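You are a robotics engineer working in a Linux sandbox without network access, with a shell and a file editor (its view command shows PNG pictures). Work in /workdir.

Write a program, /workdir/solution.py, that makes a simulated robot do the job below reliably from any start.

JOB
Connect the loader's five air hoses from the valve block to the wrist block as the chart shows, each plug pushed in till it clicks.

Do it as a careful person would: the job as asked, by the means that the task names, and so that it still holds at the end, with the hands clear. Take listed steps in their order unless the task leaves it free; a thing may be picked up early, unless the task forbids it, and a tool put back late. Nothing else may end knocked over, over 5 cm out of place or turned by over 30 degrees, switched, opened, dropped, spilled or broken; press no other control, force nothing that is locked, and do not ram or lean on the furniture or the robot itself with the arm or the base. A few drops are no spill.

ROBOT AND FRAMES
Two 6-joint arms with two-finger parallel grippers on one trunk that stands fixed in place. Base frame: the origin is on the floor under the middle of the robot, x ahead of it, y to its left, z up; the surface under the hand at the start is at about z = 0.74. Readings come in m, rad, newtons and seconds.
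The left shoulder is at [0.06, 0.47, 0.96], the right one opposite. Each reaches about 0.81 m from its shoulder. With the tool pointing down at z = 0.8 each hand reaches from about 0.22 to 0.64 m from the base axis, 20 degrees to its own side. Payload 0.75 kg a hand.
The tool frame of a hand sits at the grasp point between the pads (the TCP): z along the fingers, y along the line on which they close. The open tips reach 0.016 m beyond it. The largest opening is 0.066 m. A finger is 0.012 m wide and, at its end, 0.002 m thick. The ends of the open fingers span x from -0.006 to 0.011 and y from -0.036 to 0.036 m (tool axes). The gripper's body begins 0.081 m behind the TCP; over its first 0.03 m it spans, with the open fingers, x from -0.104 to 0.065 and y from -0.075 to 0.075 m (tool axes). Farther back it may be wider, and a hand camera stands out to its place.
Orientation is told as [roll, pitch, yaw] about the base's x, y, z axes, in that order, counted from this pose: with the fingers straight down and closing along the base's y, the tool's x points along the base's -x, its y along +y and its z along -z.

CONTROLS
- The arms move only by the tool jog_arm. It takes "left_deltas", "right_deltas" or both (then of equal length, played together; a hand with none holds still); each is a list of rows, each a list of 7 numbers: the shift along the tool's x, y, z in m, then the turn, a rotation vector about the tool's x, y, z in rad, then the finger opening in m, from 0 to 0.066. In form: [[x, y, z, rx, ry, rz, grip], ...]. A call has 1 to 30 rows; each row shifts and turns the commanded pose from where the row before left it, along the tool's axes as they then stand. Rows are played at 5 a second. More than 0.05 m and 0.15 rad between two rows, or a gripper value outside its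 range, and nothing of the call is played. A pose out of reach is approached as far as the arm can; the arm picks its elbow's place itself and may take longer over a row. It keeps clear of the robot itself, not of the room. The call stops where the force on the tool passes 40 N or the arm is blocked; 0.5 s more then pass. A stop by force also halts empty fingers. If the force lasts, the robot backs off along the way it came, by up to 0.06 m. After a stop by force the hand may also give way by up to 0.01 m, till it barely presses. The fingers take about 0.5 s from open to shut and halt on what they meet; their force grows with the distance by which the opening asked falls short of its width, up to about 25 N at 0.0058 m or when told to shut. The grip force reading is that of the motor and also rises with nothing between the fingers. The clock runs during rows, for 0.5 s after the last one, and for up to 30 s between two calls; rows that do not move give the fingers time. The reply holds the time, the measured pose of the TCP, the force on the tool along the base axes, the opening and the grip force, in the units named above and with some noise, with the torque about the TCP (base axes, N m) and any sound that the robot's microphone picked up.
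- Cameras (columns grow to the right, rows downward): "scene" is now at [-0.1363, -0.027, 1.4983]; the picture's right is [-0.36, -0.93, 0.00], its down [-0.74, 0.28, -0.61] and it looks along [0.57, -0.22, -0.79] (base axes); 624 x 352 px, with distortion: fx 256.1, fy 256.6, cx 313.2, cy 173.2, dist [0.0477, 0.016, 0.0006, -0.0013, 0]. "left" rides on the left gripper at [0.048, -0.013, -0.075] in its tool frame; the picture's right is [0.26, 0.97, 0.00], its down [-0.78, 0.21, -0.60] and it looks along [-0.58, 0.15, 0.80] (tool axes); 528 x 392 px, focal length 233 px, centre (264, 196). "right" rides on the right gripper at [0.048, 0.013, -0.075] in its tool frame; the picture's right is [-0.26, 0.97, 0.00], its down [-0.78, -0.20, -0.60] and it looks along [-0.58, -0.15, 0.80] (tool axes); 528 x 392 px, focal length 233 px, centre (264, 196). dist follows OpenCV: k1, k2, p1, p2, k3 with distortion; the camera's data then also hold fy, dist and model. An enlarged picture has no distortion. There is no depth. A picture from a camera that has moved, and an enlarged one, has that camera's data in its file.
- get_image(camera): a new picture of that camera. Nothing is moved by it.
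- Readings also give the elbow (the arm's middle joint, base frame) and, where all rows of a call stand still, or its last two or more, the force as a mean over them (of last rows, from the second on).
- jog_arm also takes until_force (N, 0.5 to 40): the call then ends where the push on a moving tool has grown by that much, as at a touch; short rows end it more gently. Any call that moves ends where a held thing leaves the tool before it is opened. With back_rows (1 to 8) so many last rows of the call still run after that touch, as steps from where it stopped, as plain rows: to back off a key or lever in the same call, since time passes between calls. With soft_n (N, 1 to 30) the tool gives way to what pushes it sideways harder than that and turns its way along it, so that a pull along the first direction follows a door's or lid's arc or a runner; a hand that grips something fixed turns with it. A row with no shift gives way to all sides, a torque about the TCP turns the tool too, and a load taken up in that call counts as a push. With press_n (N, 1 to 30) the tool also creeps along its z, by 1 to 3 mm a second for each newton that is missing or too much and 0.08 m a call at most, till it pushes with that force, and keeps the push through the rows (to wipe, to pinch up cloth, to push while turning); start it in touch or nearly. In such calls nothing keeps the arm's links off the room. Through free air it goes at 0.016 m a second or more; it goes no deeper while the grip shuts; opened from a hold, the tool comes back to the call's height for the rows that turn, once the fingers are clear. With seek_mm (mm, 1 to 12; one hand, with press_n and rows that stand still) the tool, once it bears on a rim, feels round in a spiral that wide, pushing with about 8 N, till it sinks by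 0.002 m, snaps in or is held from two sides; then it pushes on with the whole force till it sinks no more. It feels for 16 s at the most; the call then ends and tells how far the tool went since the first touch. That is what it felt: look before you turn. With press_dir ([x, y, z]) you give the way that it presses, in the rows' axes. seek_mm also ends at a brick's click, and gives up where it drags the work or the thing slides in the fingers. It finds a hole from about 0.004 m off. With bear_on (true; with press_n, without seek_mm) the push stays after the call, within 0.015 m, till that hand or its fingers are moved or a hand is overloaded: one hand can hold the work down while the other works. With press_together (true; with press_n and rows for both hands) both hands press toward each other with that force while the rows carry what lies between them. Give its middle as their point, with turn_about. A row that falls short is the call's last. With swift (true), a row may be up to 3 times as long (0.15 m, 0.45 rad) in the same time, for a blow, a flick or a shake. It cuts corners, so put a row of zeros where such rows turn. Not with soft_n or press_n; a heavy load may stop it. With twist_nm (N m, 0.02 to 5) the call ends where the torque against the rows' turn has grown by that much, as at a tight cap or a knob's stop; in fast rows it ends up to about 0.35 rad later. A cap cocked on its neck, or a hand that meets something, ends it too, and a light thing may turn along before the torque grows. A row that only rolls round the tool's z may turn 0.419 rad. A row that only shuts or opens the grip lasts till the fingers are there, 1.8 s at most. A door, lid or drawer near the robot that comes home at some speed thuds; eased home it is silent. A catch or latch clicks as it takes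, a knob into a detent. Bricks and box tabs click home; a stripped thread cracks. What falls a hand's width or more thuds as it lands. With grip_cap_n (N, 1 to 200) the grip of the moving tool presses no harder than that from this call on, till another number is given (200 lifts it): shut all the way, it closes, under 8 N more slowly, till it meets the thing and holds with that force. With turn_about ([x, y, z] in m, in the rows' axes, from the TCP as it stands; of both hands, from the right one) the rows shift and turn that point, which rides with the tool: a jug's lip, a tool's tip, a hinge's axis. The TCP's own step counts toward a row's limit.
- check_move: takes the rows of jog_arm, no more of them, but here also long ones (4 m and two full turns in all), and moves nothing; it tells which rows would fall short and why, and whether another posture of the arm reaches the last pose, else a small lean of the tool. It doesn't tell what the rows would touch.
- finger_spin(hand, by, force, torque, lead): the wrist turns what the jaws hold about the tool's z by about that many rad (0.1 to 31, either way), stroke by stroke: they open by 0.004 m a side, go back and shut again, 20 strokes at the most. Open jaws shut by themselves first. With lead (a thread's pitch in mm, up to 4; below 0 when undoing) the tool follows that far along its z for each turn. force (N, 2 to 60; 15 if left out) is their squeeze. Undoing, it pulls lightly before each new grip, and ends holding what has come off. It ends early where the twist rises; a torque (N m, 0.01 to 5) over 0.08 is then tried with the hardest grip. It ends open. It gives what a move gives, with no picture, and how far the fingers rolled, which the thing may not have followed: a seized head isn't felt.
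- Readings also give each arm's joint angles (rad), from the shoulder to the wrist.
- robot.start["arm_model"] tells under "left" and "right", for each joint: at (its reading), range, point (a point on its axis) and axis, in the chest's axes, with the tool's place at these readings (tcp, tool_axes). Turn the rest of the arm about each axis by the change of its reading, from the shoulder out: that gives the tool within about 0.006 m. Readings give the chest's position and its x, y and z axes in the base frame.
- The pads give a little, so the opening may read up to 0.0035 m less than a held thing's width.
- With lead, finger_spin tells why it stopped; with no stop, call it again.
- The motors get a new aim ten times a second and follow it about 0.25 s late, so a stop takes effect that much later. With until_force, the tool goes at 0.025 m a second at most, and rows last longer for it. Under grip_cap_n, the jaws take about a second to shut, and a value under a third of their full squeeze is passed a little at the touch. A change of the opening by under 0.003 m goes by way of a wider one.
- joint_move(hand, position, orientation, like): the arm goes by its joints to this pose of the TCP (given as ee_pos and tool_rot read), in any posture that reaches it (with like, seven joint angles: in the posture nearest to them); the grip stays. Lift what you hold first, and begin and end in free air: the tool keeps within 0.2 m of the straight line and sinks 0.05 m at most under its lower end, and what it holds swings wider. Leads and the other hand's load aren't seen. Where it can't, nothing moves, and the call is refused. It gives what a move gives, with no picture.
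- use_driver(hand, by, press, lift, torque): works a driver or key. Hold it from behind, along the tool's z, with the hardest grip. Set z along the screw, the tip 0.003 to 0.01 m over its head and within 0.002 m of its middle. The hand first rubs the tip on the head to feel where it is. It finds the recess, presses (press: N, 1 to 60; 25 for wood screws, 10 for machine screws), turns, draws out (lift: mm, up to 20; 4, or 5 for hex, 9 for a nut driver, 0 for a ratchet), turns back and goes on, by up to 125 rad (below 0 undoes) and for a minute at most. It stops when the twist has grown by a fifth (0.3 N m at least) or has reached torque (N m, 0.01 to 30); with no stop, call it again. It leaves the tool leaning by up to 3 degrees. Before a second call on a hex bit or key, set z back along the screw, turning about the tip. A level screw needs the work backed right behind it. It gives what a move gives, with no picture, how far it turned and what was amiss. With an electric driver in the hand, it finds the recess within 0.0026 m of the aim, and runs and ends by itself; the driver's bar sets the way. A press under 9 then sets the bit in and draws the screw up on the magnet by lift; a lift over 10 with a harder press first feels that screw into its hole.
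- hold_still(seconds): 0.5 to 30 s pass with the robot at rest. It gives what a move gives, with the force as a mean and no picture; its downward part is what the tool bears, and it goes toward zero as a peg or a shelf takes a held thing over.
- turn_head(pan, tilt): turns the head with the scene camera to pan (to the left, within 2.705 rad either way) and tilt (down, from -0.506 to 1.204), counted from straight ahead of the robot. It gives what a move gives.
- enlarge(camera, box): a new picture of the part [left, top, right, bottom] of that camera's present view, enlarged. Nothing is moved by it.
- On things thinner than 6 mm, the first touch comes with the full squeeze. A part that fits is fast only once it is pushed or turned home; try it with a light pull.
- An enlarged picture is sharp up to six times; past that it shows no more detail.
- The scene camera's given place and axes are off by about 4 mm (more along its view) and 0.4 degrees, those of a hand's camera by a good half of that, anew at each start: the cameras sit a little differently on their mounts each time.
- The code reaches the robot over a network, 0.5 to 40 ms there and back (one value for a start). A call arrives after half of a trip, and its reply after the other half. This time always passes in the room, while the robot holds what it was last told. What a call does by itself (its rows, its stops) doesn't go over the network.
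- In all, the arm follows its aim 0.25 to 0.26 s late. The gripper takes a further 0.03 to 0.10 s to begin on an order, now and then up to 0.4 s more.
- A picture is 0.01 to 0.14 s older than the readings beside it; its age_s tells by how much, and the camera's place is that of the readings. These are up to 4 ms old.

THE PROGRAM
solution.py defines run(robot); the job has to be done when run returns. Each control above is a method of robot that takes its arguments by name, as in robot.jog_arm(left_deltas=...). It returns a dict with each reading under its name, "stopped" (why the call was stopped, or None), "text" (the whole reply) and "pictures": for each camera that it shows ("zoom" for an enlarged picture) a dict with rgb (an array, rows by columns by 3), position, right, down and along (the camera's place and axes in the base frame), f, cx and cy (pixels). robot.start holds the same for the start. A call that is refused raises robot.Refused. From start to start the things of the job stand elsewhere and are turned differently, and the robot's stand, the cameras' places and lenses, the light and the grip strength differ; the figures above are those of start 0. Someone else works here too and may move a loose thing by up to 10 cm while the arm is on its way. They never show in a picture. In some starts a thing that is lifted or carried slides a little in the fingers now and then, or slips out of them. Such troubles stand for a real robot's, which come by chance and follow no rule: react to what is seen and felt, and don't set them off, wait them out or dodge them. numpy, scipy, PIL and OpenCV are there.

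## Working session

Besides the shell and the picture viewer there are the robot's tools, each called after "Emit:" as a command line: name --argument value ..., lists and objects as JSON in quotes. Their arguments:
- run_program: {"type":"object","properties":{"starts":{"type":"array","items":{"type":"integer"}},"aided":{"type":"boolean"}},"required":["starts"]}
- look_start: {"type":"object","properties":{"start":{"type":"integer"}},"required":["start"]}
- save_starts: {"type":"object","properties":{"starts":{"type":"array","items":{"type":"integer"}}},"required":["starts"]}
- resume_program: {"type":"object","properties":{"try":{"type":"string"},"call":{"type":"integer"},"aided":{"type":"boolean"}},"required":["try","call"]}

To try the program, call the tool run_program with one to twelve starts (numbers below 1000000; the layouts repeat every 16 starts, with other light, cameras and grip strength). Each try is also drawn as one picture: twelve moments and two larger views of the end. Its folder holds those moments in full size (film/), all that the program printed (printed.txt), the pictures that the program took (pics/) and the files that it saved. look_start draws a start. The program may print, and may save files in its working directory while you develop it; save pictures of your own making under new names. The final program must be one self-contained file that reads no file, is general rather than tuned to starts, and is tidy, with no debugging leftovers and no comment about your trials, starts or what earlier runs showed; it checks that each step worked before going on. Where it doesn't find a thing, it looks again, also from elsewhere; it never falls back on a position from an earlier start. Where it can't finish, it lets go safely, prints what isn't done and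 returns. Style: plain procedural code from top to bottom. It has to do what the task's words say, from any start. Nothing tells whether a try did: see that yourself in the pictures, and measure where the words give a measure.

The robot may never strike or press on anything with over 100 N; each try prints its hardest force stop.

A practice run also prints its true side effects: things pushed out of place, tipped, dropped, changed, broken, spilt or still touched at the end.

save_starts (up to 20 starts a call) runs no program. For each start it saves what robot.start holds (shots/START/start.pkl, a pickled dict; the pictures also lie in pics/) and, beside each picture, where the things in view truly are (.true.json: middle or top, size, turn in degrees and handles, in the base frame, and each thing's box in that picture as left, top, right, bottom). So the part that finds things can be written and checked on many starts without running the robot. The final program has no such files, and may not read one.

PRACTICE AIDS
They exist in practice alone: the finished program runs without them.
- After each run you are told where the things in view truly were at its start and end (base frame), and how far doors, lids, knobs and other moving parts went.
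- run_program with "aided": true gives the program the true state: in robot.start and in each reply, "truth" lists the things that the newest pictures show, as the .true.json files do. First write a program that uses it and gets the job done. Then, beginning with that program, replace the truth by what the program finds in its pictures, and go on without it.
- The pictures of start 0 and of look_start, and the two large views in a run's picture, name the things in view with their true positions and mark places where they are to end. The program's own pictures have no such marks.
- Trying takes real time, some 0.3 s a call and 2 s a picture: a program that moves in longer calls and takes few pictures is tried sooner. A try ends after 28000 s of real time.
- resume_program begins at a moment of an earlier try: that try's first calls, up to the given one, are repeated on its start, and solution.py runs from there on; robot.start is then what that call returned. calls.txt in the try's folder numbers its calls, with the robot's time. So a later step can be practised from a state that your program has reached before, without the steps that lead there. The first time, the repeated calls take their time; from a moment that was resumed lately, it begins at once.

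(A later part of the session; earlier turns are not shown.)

```bash
cd /workdir; sed -n 1,420p src/p4_job.py
```

```text
# ---------------------------------------------------------------- planning

def gripper_points(opening):
    """Points on the outside of the fingers, of the rail and of the camera, in the tool's frame."""
    points = [(x * (0.006 + 0.28 * up), y * (opening / 2 + 0.002 + 0.4 * up), FINGER_TIP - up)
              for up in np.arange(0, 0.08, 0.008) for x in (-1, 0, 1) for y in (-1, 1)]
    points += [(x, y, -0.079) for x in (-0.025, 0.025) for y in np.linspace(-0.08, 0.08, 9)]
    return np.array(points + [(x, y, -0.078) for x in (-0.104, 0.07) for y in (-0.035, 0, 0.035)])


def clearance(cell, position, frame):
    """How far the gripper stays from the blocks and from the plugs that are seated in them."""
    points, gaps = position + gripper_points(0.026) @ frame.T, []
    for side, block in enumerate(cell['blocks']):
        x, y, z = ((points - block['centre']) @ block['frame']).T
        for front, half_width, top in ((0, 0.114, BLOCK_TOP), (-0.005, 0.136, TABLE_Z + 0.007 - PORT_Z)):
            gaps.append(np.max([front - x, np.abs(y) - half_width, z - top], 0).min())
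        for port in [cell['chart'][colour][side] for colour, end in cell['seated'] if end == side]:
            gaps.append(np.linalg.norm([np.minimum(x + 0.036, 0), y - (2 - port) * PORT_PITCH, z], axis=0).min() - 0.009)
    return min(gaps)


def grasp_pose(hand, plug, pitch, roll):
    """The tool's pose with its fingertips on the table, either side of a lying plug."""
    axis = unit(plug['frame'][:, 0] * [1, 1, 0])
    frame = tool_frame(axis, pitch, roll)
    tips = plug['centre'] - 0.0015 * axis - (hand['middle'] or 0) * frame[:, 1] - 0.003 * frame_along(axis, roll)[:, 2]
    return tips - FINGER_TIP * frame[:, 2], frame


def plan_insertion(hand, cell, end, pitch):
    """The least awkward roll of the hand at an end's port, as (cost, roll)."""
    ahead, mouth, options = cell['blocks'][end[1]]['frame'][:, 0], mouth_of(cell, end), []
    for roll in np.radians(range(-40, 41, 8)):
        frame = tool_frame(ahead, pitch, roll)
        position = mouth - HEX_HALF * ahead - 0.0135 * frame[:, 2]
        options.append((4 * roll ** 2 + max(strain(hand, position + lead * ahead, frame) for lead in (-0.045, 0.015)), roll))
    return min(options)


def plan_grasps(hand, cell, plug):
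    """The ways in which a hand can take a plug, best first, as (cost, pitch, roll)."""
    options = []
    for pitch in PITCHES:
        for roll in np.radians(range(-32, 33, 8)):
            position, frame = grasp_pose(hand, plug, pitch, roll)
            room = clearance(cell, position, frame)
            if room > 0.002:
                cost = 8 * roll ** 2 + 2 * abs(pitch - PITCHES[0]) + 3 * ramp(room, 0.012, 0.002)
                options.append((cost + strain(hand, position, frame), pitch, roll))
    return sorted(option for option in options if option[0] < np.inf)


def approach(position, frame):
    """The poses on the way down to a grasp."""
    hover = position - HOVER * frame[:, 2]
    return [(np.r_[hover[:2], 0.89], frame), (hover, frame), (position, frame)]


def can_grasp(hand, position, frame):
    """Whether the robot finds a grasp in reach, with some room to spare toward the table and its own body."""
    return in_reach(hand, approach(position + 0.006 * frame[:, 2] - [0.005, 0, 0], frame))


def plan_job(hands, cell, plug, end):
    """The hand, pitch and roll with which a plug is best taken to its port; None if no hand can do that."""
    options = []
    for k, hand in enumerate(hands):
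        grasps = plan_grasps(hand, cell, plug)
        insertions = {pitch: plan_insertion(hand, cell, end, pitch) for pitch in {grasp[1] for grasp in grasps}}
        options += [(cost + insertions[pitch][0] + 0.5 * (hand['name'] != HANDS[end[1]]), k, pitch, roll)
                    for cost, pitch, roll in grasps]
    for cost, k, pitch, roll in sorted(options)[:20]:
        if cost < np.inf and can_grasp(hands[k], *grasp_pose(hands[k], plug, pitch, roll)):
            note('plan', end, hands[k]['name'], 'pitch', np.degrees(pitch), 'roll', np.degrees(roll), 'cost', cost)
            return hands[k], pitch, roll
    return None


def assign_ends(cell, plugs):
    """The lying plugs by the end (colour, block) that each is to be: the one more to the left goes to the valves."""
    ends = {}
    for plug in reversed(plugs):
        sides = [side for side in (0, 1) if (plug['colour'], side) not in cell['seated']]
        twins = [other for other in plugs if other['colour'] == plug['colour'] and other is not plug]
        leftward = plug['centre'][1] - twins[0]['centre'][1] if twins else plug['frame'][1, 0]
        ends[plug['colour'], sides[0] if leftward > 0 else sides[-1]] = plug
    return ends


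def hose_end(cell, plugs, seated, end):
    """Where a hose leaves an end's plug, and how it sets out; a hidden plug is put where its hose last shows."""
    colour, side = end
    if end in seated:
        ahead = cell['blocks'][side]['frame'][:, 0]
        return mouth_of(cell, end) + (FERRULE_END - HEX_HALF) * ahead, -ahead - 0.3 * UP
    if end in plugs:
        axis = plugs[end]['frame'][:, 0]
        return plugs[end]['centre'] + FERRULE_END * axis, -0.5 * axis
    other = colour, 1 - side
    anchor = plugs[other]['centre'] if other in plugs else mouth_of(cell, other)
    points = np.vstack([find_hose(cell['table'], colour)[0], anchor])
    return points[np.linalg.norm(points - anchor, axis=1).argmax()], np.zeros(3)


def hose_curve(cell, plugs, seated, colour):
    """Points along the course that a hose is likely to take with these ends seated."""
    (start, out), (finish, back) = [hose_end(cell, plugs, seated, (colour, side)) for side in (0, 1)]
    t = np.linspace(0, 1, 60)[:, None]
    for bulge in np.arange(0.04, 0.3, 0.01):
        curve = ((1 - t) ** 3 * start + 3 * (1 - t) ** 2 * t * (start + bulge * out)
                 + 3 * (1 - t) * t ** 2 * (finish + bulge * back) + t ** 3 * finish)
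        if np.linalg.norm(np.diff(curve, axis=0), axis=1).sum() > HOSE_LENGTH:
            break
    return curve


def covering_risks(cell, plugs):
    """For each plug, the risk of meeting plugs under other hoses if it goes first and the rest in their best order."""
    risks = {}
    for colour in COLOURS:
        others = {end: plug for end, plug in plugs.items() if end[0] != colour}
        risks[colour, ()] = {end: ramp(plug['gaps'][colour], 0.018, 0.011) for end, plug in others.items()}
        for sides in ((0,), (1,), (0, 1)):
            if all((colour, side) in plugs for side in sides):
                curve = hose_curve(cell, plugs, cell['seated'] | {(colour, side) for side in sides}, colour)
                gaps = {end: np.hypot(*(curve - plug['centre']).T[:2]).min() for end, plug in others.items()}
                risks[colour, sides] = {end: 0.6 * np.exp(-(gap / 0.03) ** 2) for end, gap in gaps.items()}
    least, totals = {frozenset(plugs): 0}, {}
    for count in reversed(range(len(plugs))):
        for taken in map(frozenset, combinations(plugs, count)):
            hoses = [risks[colour, tuple(side for side in (0, 1) if (colour, side) in taken)] for colour in COLOURS]
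            totals = {end: sum(hose.get(end, 0) for hose in hoses) + least[taken | {end}] for end in plugs.keys() - taken}
            least[taken] = min(totals.values())
    return totals


# ---------------------------------------------------------------- taking a plug

def close_maps(hand, point):
    """The hand camera's view of the table around a point, and its colour maps."""
    view = hand_view(hand, point, 0.55)
    mat = mat_colour(view)
    return view, table_maps([view], hand['mat'] if mat is None else mat, point, (0.16, 0.16))


def look_closely(hand, plug):
    """The plug as the hand's camera now finds it; None if it is no longer there or another hose is in the way."""
    view, maps = close_maps(hand, plug['centre'])
    near = [found for found in find_plugs(maps, plug['colour'])
            if np.linalg.norm((found['centre'] - plug['centre'])[:2]) < 0.03]
    note('near', [(found['score'], found['gaps']) for found in near])
    if not near or min(near[0]['gaps'].values()) < 0.0105:
        return None
    found = near[0]
    score, centre, frame = fit_plug(view, [(found['centre'], found['frame'][:, 0])])
    note('close', score, (centre - plug['centre']) * 1e3, (centre - found['centre']) * 1e3, frame[:, 0])
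    return {**found, 'centre': centre, 'frame': frame} if score > 0.48 else found


def measure_hold(hand, view):
    """Find how the plug sits in the fingers; False if it doesn't show there."""
    position, frame = tool_pose(hand)
    centre, axis = position + frame @ hand['held'][0], frame @ hand['held'][1]
    score, centre_now, plug = fit_plug(view, [(centre, axis)])
    if score < 0.52:
        slid = [(centre + along * axis, rotation(tip * frame[:, 1]) @ axis)
                for along in (-0.008, 0, 0.008) for tip in (-0.2, 0, 0.2)]
        score, centre_now, plug = fit_plug(view, slid)
    note('hold', score, frame.T @ (centre_now - position) * 1e3, frame.T @ plug[:, 0], reading(hand, 'opening'))
    if score > 0.45:
        hand['held'] = frame.T @ (centre_now - position), frame.T @ plug[:, 0]
    return score > 0.45


def held_view(hand):
    position, frame = tool_pose(hand)
    return hand_view(hand, position + frame @ (hand['held'][0] + 0.008 * hand['held'][1]), 0.38)


def touch_down(hand, position, frame):
    """Go along the fingers through a pose till they stop on something; gives how far past the pose that is."""
    down = frame[:, 2]
    for depth in (-0.016, -0.009):
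        glide(hand, position + depth * down, frame, down)
    depth = (tool_pose(hand)[0] - position) @ down
    for _ in range(8):
        going, before = glide(hand, position + (depth + 0.003) * down, frame, down), depth
        depth = (tool_pose(hand)[0] - position) @ down
        note('  touch', frame.T @ (tool_pose(hand)[0] - position) * 1e3, reading(hand, 'force'))
        if not going or depth - before < 0.001:
            break
    return depth


def pick_up(hand, cell, plug, end, pitch, roll):
    """Take a plug from the table and lift it; False, with the hand empty and raised, if that didn't work."""
    hand['grip'] = 0.036
    for pose in approach(*grasp_pose(hand, plug, pitch, roll))[:2]:
        move(hand, *pose, 0.04)
    plug = look_closely(hand, plug)
    plan = plug and plan_job([hand], cell, plug, end)
    if not plan:
        return False
    position, frame = grasp_pose(hand, plug, *plan[1:])
    move(hand, position - 0.025 * frame[:, 2], frame, 0.01)
    plug = look_closely(hand, plug)
    if not plug:
        return False
    position, frame = grasp_pose(hand, plug, *plan[1:])
    hand['grip'] = 0.027 if hand['middle'] is None else 0.023
    touch_down(hand, position, frame)
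    set_grip(hand, 0)
    position, turned = tool_pose(hand)
    hand['held'] = turned.T @ (plug['centre'] - position), turned.T @ unit(plug['frame'][:, 0] * [1, 1, 0])
    note('gripped', reading(hand, 'opening'), reading(hand, 'grip_force'), hand['held'][0] * 1e3)
    if holds_plug(hand):
        shift(hand, -0.03 * frame[:, 2], step=0.008)
        if holds_plug(hand) and measure_hold(hand, held_view(hand)):
            hand['middle'] = hand['held'][0][1]
            return True
        touch_down(hand, position, frame)
    let_go(hand)
    return False


def let_go(hand, opening=0.026):
    set_grip(hand, opening)
    shift(hand, -0.05 * tool_pose(hand)[1][:, 2], step=0.012)


# ---------------------------------------------------------------- freeing a plug by its hose

def open_place(cell, colour, spot, plug, anchor):
    """Where to take a spot of a hose so that its plug, carried along or trailing, comes to lie in the open."""
    valve, wrist = [block['centre'] for block in cell['blocks']]
    steps = np.arange(-0.16, 0.161, 0.01)
    goals = spot + np.stack(np.meshgrid(steps, steps, 0), -1).reshape(-1, 3)
    length, distances = np.linalg.norm(plug - spot), np.linalg.norm(plug - goals, axis=1)[:, None] + 1e-6
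    trailing = goals + (plug - goals) * np.minimum((length + 0.02) / distances, 1)
    room = np.full(len(goals), 0.045)
    for places in (plug + goals - spot, trailing):
        x, y, _ = places.T
        gaps = [values_at(cell['table'], (other, 'gap'), places)[:, 0] for other in COLOURS if other != colour]
        room = np.min([room, *gaps, x - 0.22, valve[0] - 0.04 - x, valve[1] + 0.15 - y, y - wrist[1] + 0.18,
                       np.linalg.norm(places - plug, axis=1)], 0)
    slack = max(np.linalg.norm(spot - anchor), HOSE_LENGTH - 0.03 - 1.2 * length) - np.linalg.norm(goals - anchor, axis=1)
    allowed = (slack >= 0) & (goals[:, 0] > 0.23) & (goals[:, 0] < valve[0] - 0.07)
    score = np.where(allowed, room - 0.05 * np.linalg.norm(goals - spot, axis=1), -1)
    note('open place', spot, goals[score.argmax()], 'room', room[score.argmax()], 'plug', plug, 'anchor', anchor)
    return goals[score.argmax()] if score.max() > 0 else None


def hose_pose(hand, spot, heading):
    """The tool's pose with its fingertips on the table, either side of a hose."""
    frame = tool_frame(rotation(UP * heading)[:, 0], 0.17, 0)
    return spot - (hand['middle'] or 0) * frame[:, 1] - 0.005 * UP - FINGER_TIP * frame[:, 2], frame


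def plan_pull(hands, cell, plugs, end, skip):
    """A hand, a free spot on the hose near an end's plug, the heading there and the way to pull it; None if none is."""
    plug, anchor = [hose_end(cell, plugs, cell['seated'], (end[0], side))[0] for side in (end[1], 1 - end[1])]
    spots, headings, gaps = find_hose(cell['table'], end[0])
    distances = np.linalg.norm(spots - plug, axis=1)
    tried = 0.02 * skip
    for k in np.argsort(distances):
        if gaps[k] < 0.011 or distances[k] < tried + 0.015 or np.linalg.norm(spots[k] - anchor) < 0.1:
            continue
        tried = distances[k]
        goal = open_place(cell, end[0], spots[k], plug, anchor)
        if goal is None:
            continue
        options = []
        for index, hand in enumerate(hands):
            for heading in (headings[k], headings[k] + np.pi):
                poses = [hose_pose(hand, place, heading) for place in (spots[k], goal)]
                if min(clearance(cell, *pose) for pose in poses) > 0.005:
                    options.append((max(strain(hand, *pose) for pose in poses) + 0.5 * (index != end[1]), index, heading))
        for cost, index, heading in sorted(options):
            if cost < np.inf and all(can_grasp(hands[index], *hose_pose(hands[index], place, heading))
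                                     for place in (spots[k], goal)):
                return hands[index], spots[k], heading, goal - spots[k]
    return None


def pull_hose(hand, colour, spot, heading, travel):
    """Pinch a hose at a spot, draw it over the table and let go; False if the fingers didn't get it."""
    hand['grip'] = 0.036
    for pose in approach(*hose_pose(hand, spot, heading))[:2]:
        move(hand, *pose, 0.04)
    for height in (0.025, 0.02):
        spots, headings, gaps = find_hose(close_maps(hand, spot)[1], colour)
        distances = np.linalg.norm(spots - spot, axis=1) + (gaps < 0.009)
        if distances.min(initial=1) > 0.025:
            return False
        k = (distances - 0.5 * np.minimum(gaps, 0.02)).argmin()
        note('hose seen', (spots[k] - spot) * 1e3, np.degrees(headings[k] - heading), gaps[k])
        spot, heading = spots[k], heading + (headings[k] - heading + np.pi / 2) % np.pi - np.pi / 2
        position, frame = hose_pose(hand, spot, heading)
        move(hand, position - height * frame[:, 2], frame, 0.01)
    hand['grip'] = 0.016
    touch_down(hand, position, frame)
    set_grip(hand, 0.001)
    pinched = 0.003 < reading(hand, 'opening') < 0.008
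    note('pinched', reading(hand, 'opening'), reading(hand, 'grip_force'))
    if pinched:
        shift(hand, 0.015 * UP, step=0.005)
        shift(hand, travel, step=0.008)
        note('pulled', reading(hand, 'opening'), reading(hand, 'force'))
    let_go(hand, 0.016)
    return pinched


# ---------------------------------------------------------------- plugging it in

def nose_pose(hand, tip, axis, roll):
    """The tool's pose that puts the held plug's nose at a point, along an axis."""
    centre, held_axis = hand['held']
    frame = frame_along(axis, roll) @ (TOOL_DOWN @ frame_along(held_axis * [-1, 1, -1])).T
    return tip - frame @ (centre + NOSE_TIP * held_axis), frame


def nose_offset(hand, block, mouth):
    """The held plug's nose from a port's mouth, in the block's frame."""
    position, frame = tool_pose(hand)
    return block['frame'].T @ (position + frame @ (hand['held'][0] + NOSE_TIP * hand['held'][1]) - mouth)


def sight(hand, block, mouth):
    """Measure the plug and the port's ring in one picture, and take their offset up into the hand's error."""
    view = held_view(hand)
    if not holds_plug(hand) or not measure_hold(hand, view):
        return False
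    ring = fit_ring(view, block, mouth)
    if ring is not None:
        hand['error'][:3] += mouth - ring
    note('sight', None if ring is None else (mouth - ring) * 1e3, 'nose', nose_offset(hand, block, mouth) * 1e3)
    return True


def yielding(hand, force):
    """How far the command must lie beyond the tool (travel, turn) for the soft joints to put this force on the plug."""
    jacobian = arm_pose(hand, reading(hand, 'joint angles')[JOINTS])[2]
    wrench = np.r_[force, np.cross(tool_pose(hand)[1] @ hand['held'][0], force)]
    return np.split(jacobian @ (jacobian.T @ wrench / JOINT_STIFFNESS), 2)


def push_home(hand, block, mouth, roll):
    """Push the entered plug along its axis, harder step by step, till it clicks and once more; then ease off."""
    ahead, force, limit = block['frame'][:, 0], 0, HARDEST_PUSH
    depth = nose_offset(hand, block, mouth)[0] - 0.0015
    while force < limit:
        now, turned = tool_pose(hand)
        gone = nose_offset(hand, block, mouth)[0] - depth
        depth += gone
        position, frame = nose_pose(hand, mouth + depth * ahead, ahead, roll)
        travel, turn = yielding(hand, 2 * ahead)
        if not shift(hand, travel + gone * ahead + 0.5 * (position - now),
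                     turn + 0.3 * rotation_vector(frame @ turned.T), 0.004, rest=1):
            return
        force += 2
        note('  push', force, nose_offset(hand, block, mouth) * 1e3, reading(hand, 'force'), reading(hand, 'opening'), hand['reply'].get('heard'))
        if hand['clicked']:
            limit = min(limit, force + 2)
    shift(hand, *yielding(hand, -force * ahead), 0.005)
    note('  eased', nose_offset(hand, block, mouth) * 1e3, reading(hand, 'force'))


def plug_in(hand, cell, end):
    """Carry the held plug to an end's port and push it in till it clicks; False if it didn't."""
    block = cell['blocks'][end[1]]
    ahead, left, _ = block['frame'].T
    mouth = mouth_of(cell, end)
    roll = plan_insertion(hand, cell, end, np.arcsin(hand['held'][1][2]))[1]
    note('insert', end, 'roll', np.degrees(roll))
    above, frame = nose_pose(hand, mouth - 0.035 * ahead + 0.07 * UP, ahead, roll)
    start = tool_pose(hand)[0]
    shift(hand, np.r_[0.2 * (above - start)[:2], above[2] - start[2]], step=0.02)
    if holds_plug(hand):
        move(hand, above, frame, 0.025)
    if not holds_plug(hand):
        return False
    update_error(hand, cell['blocks'])
    for up, aside in ((0, 0), (0, 0), (0.0015, 0), (-0.0015, 0), (0, 0.0015), (0, -0.0015)):
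        move(hand, *nose_pose(hand, mouth - 0.036 * ahead, ahead, roll), 0.015)
        hand['clicked'] = False
        for depth in (-0.03, -0.023, -0.017, -0.012, -0.008, -0.005, -0.002, 0.001, 0.004, 0.006):
            glide(hand, *nose_pose(hand, mouth + depth * ahead + up * UP + aside * left, ahead, roll), ahead)
            note('  glide', depth, nose_offset(hand, block, mouth) * 1e3, reading(hand, 'force'), hand['reply'].get('heard'))
            if depth in (-0.03, -0.012) and not sight(hand, block, mouth):
                return False
        if nose_offset(hand, block, mouth)[0] > 0.003:
            push_home(hand, block, mouth, roll)
        if hand['clicked']:
            return True
        shift(hand, -0.025 * ahead, step=0.004)
    return False


def lay_down(hand, cell):
    """Set the held plug back on the table in front of the blocks and let go."""
    block = cell['blocks'][0]
    if holds_plug(hand):
        position, frame = tool_pose(hand)
        room = (block['centre'] - position) @ block['frame'][:, 0]
        shift(hand, -max(0, 0.11 - room) * block['frame'][:, 0], step=0.02)
        position = tool_pose(hand)[0]
        position[2] = LYING_Z - (frame @ hand['held'][0])[2]
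        move(hand, position - 0.025 * frame[:, 2], frame, 0.02)
        touch_down(hand, position, frame)
    let_go(hand)


def press_again(hand, cell, end, out):
    """Take hold of a plug that stands out of its port and push it home; False if the fingers didn't get it."""
    block, mouth, pitch = cell['blocks'][end[1]], mouth_of(cell, end), PITCHES[0]
    ahead, roll = block['frame'][:, 0], plan_insertion(hand, cell, end, pitch)[1]
    centre = mouth - (HEX_HALF + out) * ahead
```

```bash
cd /workdir; sed -n '421,$p' src/p4_job.py
```

```text
    hand['held'] = np.array([-0.003, hand['middle'] or 0, 0.015]), np.array([-np.cos(pitch), 0, np.sin(pitch)])
    hand['grip'], hand['clicked'] = 0.032, False
    position, frame = nose_pose(hand, centre + NOSE_TIP * ahead, ahead, roll)
    for pose in approach(position, frame)[:2]:
        move(hand, *pose, 0.04)
    update_error(hand, cell['blocks'])
    move(hand, position - 0.025 * frame[:, 2], frame, 0.01)
    score, seen, _ = fit_plug(hand_view(hand, centre, 0.5), [(centre, ahead)])
    note('again', end, score, (seen - centre) * 1e3)
    if score > 0.45:
        hand['error'][:3] += centre - seen
    for height in (0.016, 0.008, 0.003, 0):
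        glide(hand, position - height * frame[:, 2], frame, frame[:, 2])
    set_grip(hand, 0)
    gripped = holds_plug(hand) and sight(hand, block, mouth)
    if gripped:
        push_home(hand, block, mouth, roll)
    let_go(hand)
    return gripped


# ---------------------------------------------------------------- the job

def choose_job(hands, cell, plugs, misses):
    """The free plug to take next, with its end and plan; None if there is none."""
    risks = covering_risks(cell, plugs)
    ranks = {end: risks[end] - 0.5 * plug['centre'][0] - 0.05 * ((end[0], 1 - end[1]) in cell['seated'])
             + 0.3 * misses[end] for end, plug in plugs.items()}
    note('plugs', *[f"\n     {e} {plugs[e]['centre'][:2]} {np.degrees(np.arctan2(*plugs[e]['frame'][1::-1, 0])):.0f} gap {1e3 * min(plugs[e]['gaps'].values()):.0f} risk {risks[e]:.2f}" for e in sorted(ranks, key=ranks.get)])
    for end in sorted(ranks, key=ranks.get):
        if misses[end] < 2 and min(plugs[end]['gaps'].values()) > 0.007:
            plan = plan_job(hands, cell, plugs[end], end)
            if plan:
                return plugs[end], end, plan
    return None


def search_near_edge(hands, cell, seen, misses):
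    """Look with the hands for the plugs that the head didn't see; gives a job as choose_job does."""
    for aside in (0.03, 0.13):
        for side, hand in enumerate(hands):
            if any(end[1] == side and end not in seen and misses[end] < 2 for end in ENDS - cell['seated']):
                plugs = assign_ends(cell, plugs_from_hand(hand, cell, aside))
                job = choose_job(hands, cell, plugs, misses)
                if not job or job[2][0] is not hand:
                    park(hand)
                if job:
                    return job
    return None


def free_a_plug(hands, cell, plugs, pulls):
    """Draw one of the remaining plugs into the open by its hose; gives its end, or None if there is no way to."""
    for end in sorted(ENDS - cell['seated'], key=lambda end: (pulls[end], end)):
        plan = plan_pull(hands, cell, plugs, end, pulls[end] % 3)
        pulls[end] += 1
        if plan:
            note('pull', end, plan[0]['name'], plan[1:])
            pull_hose(plan[0], end[0], *plan[1:])
            park(plan[0])
            return end
    return None


def connect_end(hand, cell, plug, end, pitch, roll):
    """Take a plug to its port; False, with the plug on the table again, if it didn't click home."""
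    if not pick_up(hand, cell, plug, end, pitch, roll):
        return False
    if not plug_in(hand, cell, end):
        lay_down(hand, cell)
        return False
    let_go(hand)
    return True


def connect_hoses(robot, hands, cell):
    """Plug in one end after another, looking anew before each, till the head's camera finds them all home."""
    misses, pulls, presses = Counter(), Counter(), Counter()
    for _ in range(MOST_ROUNDS):
        note_state(hands, cell)
        plugs = assign_ends(cell, plugs_from_head(robot, cell)) if cell['seated'] != ENDS else {}
        job = choose_job(hands, cell, plugs, misses) or search_near_edge(hands, cell, plugs, misses)
        if job:
            plug, end, (hand, pitch, roll) = job
            misses[end] += 1
            if connect_end(hand, cell, plug, end, pitch, roll):
                cell['seated'].add(end)
                misses.clear()
            note('== after', end, 'seated' if end in cell['seated'] else 'FAILED', hand['reply']['time'])
            park(hand)
            continue
        outs = plugs_in_ports(robot, cell)
        cell['seated'] &= {end for end, out in outs.items() if out < (0.0036 if presses[end] else 0.0026)}
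        loose = [end for end in outs if end not in cell['seated'] and presses[end] < 2]
        if cell['seated'] == ENDS:
            return
        if loose:
            end = loose[0]
            presses[end] += 1
            if press_again(hands[end[1]], cell, end, outs[end]):
                cell['seated'].add(end)
            park(hands[end[1]])
        else:
            misses[free_a_plug(hands, cell, plugs, pulls)] = 0


def run(robot):
    hands = [new_hand(robot, name) for name in HANDS]
    for hand in hands:
        park(hand)
    cell = survey(robot)
    if cell is None:
        print('No hose is connected: the blocks or the chart were not found.')
        return
    for hand, block in zip(hands, cell['blocks']):
        known = calibrate(hand, block, cell['blocks'])
        park(hand)
        if not known:
            print(f"No hose is connected: the {hand['name']} hand's camera didn't find its block.")
            return
    try:
        connect_hoses(robot, hands, cell)
    except robot.Refused as refusal:
        print(f'Stopped early, as the robot refused a call: {refusal}')
        for hand in hands:
            lay_down(hand, cell)
            park(hand)
    for colour, side in sorted(ENDS - cell['seated']):
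        print(f'Not done: the {colour} hose is not plugged into the {BLOCK_NAMES[side]} block.')
```

```bash
cd /workdir; cat tmp/n.sh; cat tmp/c.py; cat tmp/L.py; cat holds.py; ls runs | tail -20; for s in 1 2 3 4; do echo "=== $s"; grep -E "after|STOP|pull|again|pinch|HEARD [^s]|open place|Trace" runs/022_start$s/notes.txt | cut -c1-170; done
```

```text
#!/bin/bash
# notes of RUN from call A to call B
awk -v a=$2 -v b=$3 '{ if (match($0,/^\[[0-9]+\]/)) n=substr($0,2,RLENGTH-2)+0; if (n>=a && n<=b) print }' /workdir/runs/$1/notes.txt | sed 's/np.float32//g' | grep -v -E "${4:-locate}" | cut -c1-${5:-150}
# calls A..B of RUN for hand, with truth of nearest plug
from L import *
run,a,b=sys.argv[1],int(sys.argv[2]),int(sys.argv[3]); log=load(run)
for n in range(a,b+1):
    name,k,r=log[n-1]
    if name!='jog_arm': print(n,name); continue
    h=list(k)[0].split('_')[0]; p=np.array(r[h+'_ee_pos']); rows=np.array(k[h+'_deltas'])
    P=[t for t in r.get('truth',[]) if 'plug' in t['name']]
    t=min(P,key=lambda t:np.linalg.norm(t['centre']-p)) if P else {}
    print(n,h[0],len(rows),(rows[:,:3].sum(0)*1e3).round(1),np.degrees(rows[:,3:6].sum(0)).round(1),'|',(p*1e3).round(1),np.degrees(r[h+'_tool_rot']).round(1),r[h+'_force'],r[h+'_opening'],'|',t.get('name','')[:3],t.get('centre'),t.get('yaw'),t.get('tilt'),r.get('heard') or '')
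import sys,pickle,glob,time,numpy as np,cv2,types
sys.path.insert(0,'/workdir/tmp'); from mont import mont
np.set_printoptions(precision=3,suppress=True,linewidth=200)
N=[]
def note(*a): N.append(a)
def note_state(*a): pass
exec(''.join(open(f'/workdir/src/{p}.py').read() for p in ('p1_vision','p2_plugs','p3_motion','p4_job')))
def load(run): return pickle.load(open(f'/workdir/runs/{run}/log.pkl','rb'))
def view(run,log,n): return {**log[n-1][2]['view'],'rgb':cv2.imread(f'/workdir/runs/{run}/v{n:04d}.png')[...,::-1].copy()}
def tables(run,log):
    I=[i+1 for i,(n,k,r) in enumerate(log) if n=='enlarge' and k['camera']=='scene' and 0.29<(k['box'][2]-k['box'][0])/2/256<0.36 and r['view']['along'][2]<-0.72]
    return [i for i in I if i+1 in I and i>10]
def top(run,log,i,x=(0.17,0.57),y=(-0.52,0.36),res=0.0012):
    o=np.array([x[1],y[1],LYING_Z])
    im=np.max([rectify(view(run,log,j),o,np.array([0,-1.,0]),np.array([-1.,0,0]),int((y[1]-y[0])/res),int((x[1]-x[0])/res),res) for j in (i,i+1)],0)[...,::-1].astype(np.uint8).copy()
    cv2.putText(im,f'{run} {i}',(3,14),0,0.45,(255,0,255),1); return im
if __name__=='__main__':
    run=sys.argv[1]; log=load(run)
    if len(sys.argv)==2: mont([top(run,log,i,res=0.0014) for i in tables(run,log)],'/workdir/tmp/a.png',3)
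    else: mont([f'/workdir/runs/{run}/v{int(n):04d}.png' for n in sys.argv[2:]],'/workdir/tmp/a.png',3)
011_start0
012_start0
013_start0
014_start0
015_start0
016_start0
017_start0
018_start0
018_start12
018_start14
018_start4
018_start5
018_start9
019_start0
020_start0
021_start0
022_start1
022_start2
022_start3
022_start4
=== 1
[57] == after ('red', 0) seated 65.8
[101] == after ('red', 1) seated 113.3
[118] == after ('yellow', 1) FAILED 132.5
[164] == after ('yellow', 0) seated 184.2
[207] == after ('yellow', 1) seated 229.3
[227] HEARD thud
[229] == after ('white', 1) FAILED 252.8
[275] == after ('white', 0) seated 306.3
[320] == after ('white', 1) seated 353.1
[364] == after ('blue', 1) seated 399.6
[410] == after ('blue', 0) seated 448.2
[474] == after ('green', 1) seated 499.0
[493] STOP left None ['left hand out of reach, approached as far as the arm can: row 2 (row 2: joint 5 at its end (1 is at the shoulder); short by 0.01 m and 0.122 rad)']
[517] STOP left stopped in row 4 (left hand): the held thing left the tool; the commanded pose is now the measured one []
[523] == after ('green', 0) FAILED 552.9
[540] again ('green', 0) 0.5244 [ 4.797 -2.224 -4.751]
=== 2
[55] == after ('yellow', 1) seated 61.7
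[100] == after ('yellow', 0) seated 111.0
[143] == after ('red', 1) seated 157.2
[187] == after ('red', 0) seated 207.6
[229] == after ('white', 1) seated 252.0
[272] == after ('white', 0) seated 298.0
[315] == after ('blue', 1) seated 343.1
[360] == after ('blue', 0) seated 392.5
[416] == after ('green', 0) seated 445.3
[504] STOP right stopped in row 2 (right hand): the force on the tool passed its limit at 40 N (the readings are from after the stop); the commanded pose is now the measu
[519] == after ('green', 1) FAILED 549.1
[564] == after ('green', 1) seated 592.5
=== 3
[57] == after ('red', 1) seated 67.2
[102] == after ('yellow', 1) seated 117.5
[149] == after ('yellow', 0) seated 166.6
[196] == after ('red', 0) seated 216.1
[240] == after ('green', 1) seated 262.8
[287] == after ('white', 0) seated 315.1
[332] == after ('white', 1) seated 367.4
[379] == after ('green', 0) seated 420.2
[427] == after ('blue', 1) seated 473.5
[476] == after ('blue', 0) seated 525.9
=== 4
[57] == after ('yellow', 0) seated 68.2
[103] == after ('yellow', 1) seated 118.2
[150] == after ('green', 1) seated 166.6
[195] STOP left stopped in row 4 (left hand): the arm was blocked (hand on something outside); the commanded pose is now the measured one []
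[220] STOP left stopped in row 4 (left hand): the arm was blocked (hand on something outside); the commanded pose is now the measured one []
[245] STOP left stopped in row 4 (left hand): the arm was blocked (hand on something outside); the commanded pose is now the measured one []
[270] STOP left stopped in row 4 (left hand): the arm was blocked (hand on something outside); the commanded pose is now the measured one []
[295] STOP left stopped in row 4 (left hand): the arm was blocked (hand on something outside); the commanded pose is now the measured one []
[322] == after ('green', 0) FAILED 355.5
[399] == after ('red', 0) seated 443.5
[444] STOP left stopped in row 4 (left hand): the arm was blocked; the commanded pose is now the measured one []
[446] == after ('white', 0) seated 496.9
[454] == after ('red', 1) FAILED 506.5
[462] == after ('white', 1) FAILED 516.9
[509] == after ('blue', 1) seated 569.2
[517] == after ('red', 1) FAILED 578.5
[564] == after ('white', 1) seated 631.9
[609] == after ('green', 0) seated 683.9
[654] == after ('red', 1) seated 734.3
[709] == after ('blue', 0) seated 788.1
[718] again ('yellow', 0) 0.6071 [ 5.436  0.955 -3.449]
[736] STOP left stopped in row 3 (left hand): the force on the tool passed its limit at 40 N (the readings are from after the stop); the commanded pose is now the measurecat: holds.py: No such file or directory
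```

```bash
cd /workdir; grep -E "touch|gripped|hold" runs/022_start2/notes.txt | cut -c1-130 | head -90
```

```text
[27]   touch [ 0.631  2.528 -7.134] [-1.8  0.   2.5]
[28]   touch [ 0.272  2.999 -6.872] [-4.4  0.7 10. ]
[29] gripped 0.0156 32.9 [-2.122 -3.44  19.676]
[31] hold 0.6617 [-2.564 -4.178 19.526] [-0.974  0.017  0.224] 0.0156
[37] hold 0.6711 [-3.301 -3.194 19.558] [-0.976  0.007  0.219] 0.0157
[41] hold 0.6513 [-3.267 -3.072 19.064] [-0.975  0.009  0.221] 0.0157
[69]   touch [-1.134 -0.674 -6.709] [-3.9 -4.1  3.3]
[70]   touch [-1.312 -0.596 -4.731] [-8.4 -7.9  6. ]
[71]   touch [-2.19  -0.767 -4.636] [ -9.4 -10.1   9.6]
[72] gripped 0.016 33.2 [ 0.539 -2.307 17.826]
[74] hold 0.6215 [-0.19  -3.415 18.554] [-0.924 -0.002  0.382] 0.016
[80] hold 0.6009 [ 0.556 -3.496 18.487] [-0.923  0.009  0.384] 0.016
[84] hold 0.5728 [ 0.118 -3.54  18.562] [-0.927  0.008  0.376] 0.016
[114]   touch [ 0.544 -0.667 -7.082] [-2.6  1.1  6.9]
[115]   touch [ 0.485 -0.372 -6.942] [-3.7  4.4 16.1]
[116] gripped 0.016 33.3 [-2.928 -2.463 20.61 ]
[118] hold 0.6414 [-4.174 -4.362 21.438] [-0.9    0.001  0.435] 0.016
[124] hold 0.6247 [-4.988 -3.069 21.512] [-0.906 -0.003  0.424] 0.016
[128] hold 0.6284 [-4.904 -3.241 21.426] [-0.906 -0.002  0.424] 0.016
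[157]   touch [ 1.662  1.632 -4.442] [ 3.3 -7.8  5. ]
[158]   touch [ 1.662  1.632 -4.442] [ 1.8 -6.5  5.6]
[159] gripped 0.0162 33.4 [-4.286  0.165 18.127]
[161] hold 0.5866 [-5.314  0.997 18.308] [-0.91  -0.003  0.414] 0.0162
[167] hold 0.6165 [-5.27   1.251 18.19 ] [-0.911  0.001  0.412] 0.0162
[171] hold 0.5944 [-5.369  0.94  18.231] [-0.915 -0.006  0.404] 0.0162
[201]   touch [ 0.121  0.44  -6.664] [0.4 3.5 6.2]
[202] gripped 0.0161 33.2 [-2.141 -4.396 20.098]
[204] hold 0.5318 [-4.565 -4.319 21.883] [-0.899  0.008  0.437] 0.0161
[210] hold 0.6224 [-4.59  -3.007 21.072] [-0.9    0.     0.436] 0.0161
[214] hold 0.6469 [-4.018 -3.074 20.265] [-0.898 -0.001  0.441] 0.0161
[243]   touch [-0.048 -2.74  -6.789] [-3.7 -7.   3. ]
[244]   touch [-0.251 -3.249 -5.243] [-4.8 -7.5  4.5]
[245]   touch [-1.159 -3.737 -4.689] [-4.1 -8.6  9.6]
[246] gripped 0.0158 32.8 [-0.006 -0.294 17.986]
[248] hold 0.6142 [-1.324 -3.686 19.837] [-0.934  0.003  0.358] 0.0158
[254] hold 0.5644 [-0.343 -3.179 18.935] [-0.933  0.014  0.361] 0.0158
[258] hold 0.5864 [-0.281 -3.265 17.968] [-0.932  0.01   0.362] 0.0158
[286]   touch [ 0.776  0.213 -6.982] [-1.2  2.1  6.6]
[287]   touch [ 0.727  0.31  -6.847] [-2.1  4.6 14.1]
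[288] gripped 0.0156 32.8 [-3.041 -2.451 20.345]
[290] hold 0.6034 [-4.419 -3.971 21.842] [-0.892  0.005  0.453] 0.0156
[296] hold 0.6725 [-4.759 -3.217 21.442] [-0.897 -0.002  0.442] 0.0156
[300] hold 0.6339 [-4.973 -3.303 21.59 ] [-0.896 -0.003  0.444] 0.0156
[329]   touch [ 0.699  0.922 -3.878] [ 1.3 -3.7  0.3]
[330]   touch [ 0.365  0.776 -2.936] [ 1.9 -8.8  4.1]
[331] gripped 0.016 33.0 [-1.476  0.661 16.272]
[333] hold 0.6597 [-4.334  1.284 17.859] [-0.909  0.003  0.416] 0.016
[339] hold 0.6189 [-4.722  1.171 17.702] [-0.909  0.012  0.418] 0.016
[343] hold 0.5999 [-4.993  0.836 18.245] [-0.909  0.008  0.418] 0.016
[386]   touch [-1.339 -1.08  -9.23 ] [-3.9 -9.1  7.7]
[387] gripped 0.0141 33.0 [-0.364 -3.125 22.788]
[389] hold 0.5707 [-1.12  -3.336 22.944] [-0.929  0.033  0.368] 0.0141
[395] hold 0.5471 [-0.77  -3.159 23.507] [-0.931  0.034  0.363] 0.0141
[399] hold 0.5115 [-1.12  -3.2   23.277] [-0.932  0.026  0.361] 0.0141
[446]   touch [ 1.174  0.5   -8.946] [4.4 2.9 4.6]
[447] gripped 0.0141 32.9 [-3.654 -3.791 22.352]
[449] hold 0.5102 [-4.937 -5.333 28.973] [-0.967 -0.021  0.254] 0.0141
[455] hold 0.5373 [-3.188 -3.368 28.029] [-0.919  0.011  0.393] 0.0141
[459] hold 0.5424 [-3.306 -3.56  28.762] [-0.918  0.006  0.398] 0.0141
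[482] hold 0.4509 [11.78  -3.721 24.264] [-0.881 -0.042  0.472] 0.014
[486] hold 0.6111 [17.789 -3.123 20.845] [-0.96  -0.012  0.28 ] 0.014
[508] hold 0.4283 [14.691 -3.667 19.505] [-0.855 -0.018  0.519] 0.014
[513]   touch [ 0.48   1.186 -6.448] [-3.1 -1.9  2.6]
[514]   touch [-0.47   0.187 -3.705] [-2.8 -1.7  3.1]
[515]   touch [-0.2    0.054 -1.028] [-4.1 -0.6  2.7]
[516]   touch [-0.856 -0.117  0.979] [-4.7 -0.4  7.2]
[517]   touch [-2.149 -0.009  1.552] [-8.6 -0.7 14.9]
[533]   touch [ 0.594 -0.544 -6.526] [-5.1 -1.2  4.6]
[534]   touch [-0.633  2.084 -5.704] [-6.3  0.8 10.4]
[535] gripped 0.0159 32.7 [-1.172 -8.258 19.254]
[537] hold 0.5653 [-4.627 -3.668 22.352] [-0.887  0.015  0.462] 0.0158
[543] hold 0.6446 [-4.802 -3.226 21.567] [-0.888  0.01   0.46 ] 0.0158
[547] hold 0.66 [-4.763 -3.174 21.938] [-0.889  0.01   0.458] 0.0158
```

```bash
cd /workdir; python3 - <<'E'
import re,glob
for f in sorted(glob.glob('runs/022_start*/notes.txt')):
    print(f); cur=[]; ent=None
    for l in open(f):
        if ' insert ' in l: ins=l.strip()
        m=re.search(r'\]\s+glide 0.006 \[(.*?)\] \[(.*?)\]',l)
        if m: ent=[float(x) for x in m.group(1).split()],[float(x) for x in m.group(2).split()]
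        m=re.search(r'\]\s+push (\d+) \[(.*?)\] \[(.*?)\] (\S+) (\S+)',l)
        if m: cur.append((int(m.group(1)),[float(x) for x in m.group(2).split()],[float(x) for x in m.group(3).split()],m.group(5)))
        if ('eased' in l or 'STOP' in l) and cur:
            s=[c for c in cur if c[3]=='snap']
            print(ins[:24].ljust(24),'in %.1f %.1f %.1f f%.0f'%(*ent[0],ent[1][0]),'|',' '.join('%.1f%s'%(c[1][0],'*' if c[3]=='snap' else '') for c in cur),'| lat %.1f %.1f'%tuple(cur[-1][1][1:]),'F',[round(x) for x in cur[-1][2]],'STOP' if 'STOP' in l else '')
            cur=[]
E
```

```text
runs/022_start1/notes.txt
[33] insert ('red', 0) r in 4.5 0.4 -0.5 f-11 | 7.0 8.4 9.3 12.5* 13.8 | lat 0.2 -1.2 F [-24, 10, 5] 
[77] insert ('red', 1) r in 5.6 -1.1 -0.9 f-7 | 7.7 10.8 11.9 14.7* 16.1 | lat -1.9 -1.1 F [-20, -10, 4] 
[137] insert ('yellow',  in 4.8 0.0 -0.9 f-7 | 6.0 8.1 9.1 9.4 9.7 13.5 15.7* 15.8 | lat 0.2 0.1 F [-25, 7, 3] 
[183] insert ('yellow',  in 4.9 -1.0 -0.2 f-8 | 7.6 9.7 10.3 13.7* 14.8 | lat -2.1 -0.7 F [-22, -7, 6] 
[247] insert ('white', 0 in 5.3 0.0 -1.2 f-11 | 6.4 8.8 9.1 9.7 10.7 11.1 12.7 14.8* 15.0 | lat -0.2 -1.4 F [-24, 4, 0] 
[295] insert ('white', 1 in 5.6 -0.7 -0.2 f-3 | 7.4 9.5 10.9 11.7 14.8* 15.9 | lat -1.9 -0.3 F [-22, -8, 3] 
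[340] insert ('blue', 1) in 5.2 -0.5 0.0 f-9 | 7.6 9.3 10.1 13.1* 14.6 | lat -1.5 -1.7 F [-22, -10, 4] 
[384] insert ('blue', 0) in 5.6 0.3 -0.5 f-10 | 7.4 9.4 9.8 10.7 12.8 13.2* 14.4 | lat -0.2 -1.0 F [-23, 6, -2] 
[450] insert ('green', 1 in 5.1 -0.8 -0.1 f-8 | 8.1 9.2 10.3 14.1* 14.6 | lat -2.2 -1.4 F [-20, -6, 7] 
[491] insert ('green', 0 in 3.1 -2.3 -1.2 f-11 | 3.1 3.2 3.3 3.2 3.4 3.9 4.0 11.8 16.4 | lat 3.0 7.8 F [-25, 8, -3] STOP
[491] insert ('green', 0 in 3.1 -2.3 -1.2 f-11 | 4.2 4.2 4.7 5.2 5.6 5.8 6.1 6.8 11.4* 12.0 | lat 0.4 2.3 F [-33, 14, 1] 
runs/022_start2/notes.txt
[31] insert ('yellow', 1 in 5.5 0.0 0.0 f-8 | 7.6 8.8 9.6 12.8* 14.7 | lat -0.8 -0.0 F [-20, -2, 4] 
[74] insert ('yellow', 0 in 5.1 -0.6 -0.9 f-6 | 7.1 8.9 9.6 11.1 11.5 15.0* 15.8 | lat -1.2 -1.8 F [-27, -15, 2] 
[118] insert ('red', 1)  in 5.5 -0.6 -0.4 f-9 | 8.0 9.6 10.4 10.9 13.9* 15.1 | lat -0.9 -1.0 F [-23, -10, 3] 
[161] insert ('red', 0)  in 5.8 0.6 -0.1 f-7 | 8.3 9.0 10.1 10.5 13.5 15.1* 16.0 | lat -0.3 -2.1 F [-26, 13, 2] 
[204] insert ('white', 1 in 4.9 -0.2 0.4 f-8 | 7.5 9.2 9.6 12.0 13.7* 13.9 | lat -1.1 -0.9 F [-23, -7, 4] 
[248] insert ('white', 0 in 5.2 -0.5 -0.8 f-9 | 7.7 9.3 10.2 14.0* 14.3 | lat -0.9 -1.0 F [-23, -12, 3] 
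[290] insert ('blue', 1) in 5.4 -0.1 -0.8 f-8 | 7.5 8.5 9.7 10.2 13.3* 13.8 | lat -0.9 0.0 F [-22, -7, 2] 
[333] insert ('blue', 0) in 4.2 0.1 -1.0 f-8 | 6.2 8.1 9.5 10.2 10.6 11.6 14.7* 15.2 | lat -0.2 -1.2 F [-29, 13, 0] 
[389] insert ('green', 0 in 4.0 0.8 -0.5 f-7 | 6.8 8.9 10.0 10.6 11.2 12.4 15.3* 15.9 | lat -1.5 -1.6 F [-28, -12, 0] 
[449] insert ('green', 1 in 6.1 1.7 0.5 f-2 | 6.0 6.1 6.4 6.5 6.5 7.0 7.4 7.9 14.3 19.3 26.6 34.7 | lat -3.2 3.9 F [-27, -4, 4] 
[449] insert ('green', 1 in 5.7 -0.1 -0.5 f-6 | 5.9 5.9 6.0 6.1 6.3 6.7 6.8 7.3 9.2 12.7 12.7 | lat 0.7 2.7 F [-35, -4, 0] STOP
[537] insert ('green', 1 in 5.9 -0.3 -0.6 f-5 | 7.0 8.6 9.1 9.8 10.3 12.1 15.9* 16.5 | lat -0.9 0.6 F [-28, -5, 6] 
runs/022_start3/notes.txt
[30] insert ('red', 1) r in 4.8 0.2 -0.2 f-7 | 6.7 8.8 9.9 10.4 11.4 12.8 16.7* 16.9 | lat 1.1 0.2 F [-27, -8, 0] 
[74] insert ('yellow', 1 in 4.2 0.3 -0.7 f-9 | 6.3 7.7 8.4 8.9 9.3 9.8 11.4 13.4* 14.2 | lat 1.0 -0.2 F [-28, -5, -2] 
[123] insert ('yellow',  in 5.8 0.1 -0.8 f-5 | 6.5 9.0 9.9 10.3 11.2 14.5* 15.2 | lat 0.4 -1.0 F [-25, 12, 1] 
[170] insert ('red', 0)  in 4.9 0.3 -0.9 f-5 | 6.2 8.1 9.4 10.7 12.7 15.1* 15.9 | lat 0.9 -1.5 F [-25, 11, 0] 
[215] insert ('green', 1 in 4.4 0.2 -0.5 f-7 | 7.3 8.3 9.2 11.6 13.4* 13.5 | lat 0.7 -1.4 F [-22, -3, 0] 
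[261] insert ('white', 0 in 5.5 -0.1 -0.5 f-8 | 7.5 9.1 9.8 10.5 10.9 14.3* 15.6 | lat 0.5 -2.2 F [-25, 14, 1] 
[305] insert ('white', 1 in 4.7 -0.0 -0.4 f-7 | 5.7 8.5 9.0 9.5 10.6 12.3 14.5* 14.7 | lat 0.4 -1.0 F [-25, -6, 0] 
[352] insert ('green', 0 in 4.8 -0.4 -1.3 f-5 | 6.2 8.5 10.0 10.7 11.0 13.0 14.6* 15.5 | lat 0.2 -1.6 F [-26, 10, 0] 
[397] insert ('blue', 1) in 5.1 0.4 -0.5 f-9 | 7.3 7.8 8.4 9.5 9.9 10.4 10.8 11.5 12.5 14.0* 15.8 | lat 1.3 0.8 F [-28, -4, -3] 
[448] insert ('blue', 0) in 5.3 0.1 -0.4 f-8 | 6.9 8.5 9.5 10.1 10.6 11.4 13.8 15.0* 15.8 | lat 1.1 -1.6 F [-28, 7, 1] 
runs/022_start4/notes.txt
[30] insert ('yellow', 0 in 3.7 -0.2 0.1 f-9 | 6.5 7.3 8.2 8.7 9.4 11.0 12.1* 13.2 | lat -0.4 -0.9 F [-23, 7, -2] 
[76] insert ('yellow', 1 in 5.3 -0.1 -0.2 f-10 | 7.2 7.9 8.7 9.1 9.9 11.4 13.4* 13.7 | lat 0.1 -1.1 F [-26, -8, 2] 
[122] insert ('green', 1 in 4.9 -0.7 -0.9 f-9 | 7.5 9.0 9.3 9.7 9.9 10.2 11.8 13.7* 14.4 | lat -0.4 -0.8 F [-26, -6, -2] 
[168] insert ('green', 0 in 4.3 -0.3 -1.2 f-13 | 5.6 5.7 6.0 6.1 6.1 6.4 6.6 6.8 6.8 6.9 | lat -0.8 -1.6 F [-23, -3, -3] STOP
[168] insert ('green', 0 in 4.0 -0.4 -1.5 f-12 | 6.2 6.3 6.3 6.4 6.6 6.6 6.9 6.9 7.0 7.0 | lat -0.9 -1.7 F [-19, -6, -3] STOP
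[168] insert ('green', 0 in 4.0 -0.2 -1.2 f-12 | 6.4 6.9 7.0 7.1 7.3 7.5 7.5 7.6 7.9 7.9 | lat -0.9 -1.6 F [-18, -6, -4] STOP
[168] insert ('green', 0 in 4.2 -0.7 -1.2 f-8 | 5.3 6.9 7.2 7.6 7.6 7.6 7.7 7.9 7.9 7.8 | lat -1.1 -1.6 F [-20, -5, -4] STOP
[168] insert ('green', 0 in 3.2 -0.2 -0.7 f-10 | 5.0 6.4 6.9 7.3 7.4 7.5 7.6 7.9 7.9 7.9 | lat -0.9 -1.1 F [-20, -5, -2] STOP
[341] insert ('red', 0)  in 4.0 -0.8 -0.8 f-9 | 5.1 6.7 7.4 7.9 8.3 8.8 9.3 9.5 9.8 10.6 11.9 12.4 | lat -1.1 1.1 F [-27, 1, -8] 
[341] insert ('red', 0)  in 3.8 -0.3 -1.1 f-7 | 4.7 5.6 7.0 7.8 8.5 9.2 9.8 10.2 10.9 12.3 13.3* 13.4 | lat -0.6 -1.0 F [-31, 4, -7] 
[418] insert ('white', 0 in 4.2 -0.9 -0.6 f-10 | 6.0 6.8 7.5 7.8 8.2 8.9 10.0 11.1 12.2* | lat -1.2 -0.9 F [-22, 3, -5] STOP
[481] insert ('blue', 1) in 4.7 -0.5 -0.8 f-6 | 5.8 7.7 8.3 8.7 9.2 10.1 11.0 12.8* 13.8 | lat -0.2 -1.3 F [-26, -7, -2] 
[536] insert ('white', 1 in 4.8 -0.1 -0.2 f-9 | 6.7 7.3 8.1 8.9 9.6 10.0 11.3 13.7* 15.1 | lat -0.0 -1.0 F [-27, -8, 0] 
[581] insert ('green', 0 in 4.0 -0.9 0.1 f-8 | 5.4 7.2 7.9 8.6 9.5 9.8 11.0 12.4* 14.0 | lat -0.6 -0.7 F [-27, 9, -1] 
[628] insert ('red', 1)  in 3.7 -0.6 -0.8 f-10 | 4.8 6.9 8.0 9.1 11.3 13.2* 13.3 | lat -0.0 -1.6 F [-25, -6, 1] 
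[680] insert ('blue', 0) in 4.2 -0.6 -0.7 f-10 | 5.8 6.6 6.8 7.5 7.9 8.4 8.9 10.7 12.3* 12.5 | lat -1.1 -1.0 F [-23, 1, -5] 
[680] insert ('blue', 0) in 4.2 -0.6 -0.7 f-10 | 7.8 7.8 8.2 7.7 7.8 7.9 7.9 8.4 9.3 9.7 13.3 | lat -0.8 0.2 F [-33, 10, 8] STOP
```

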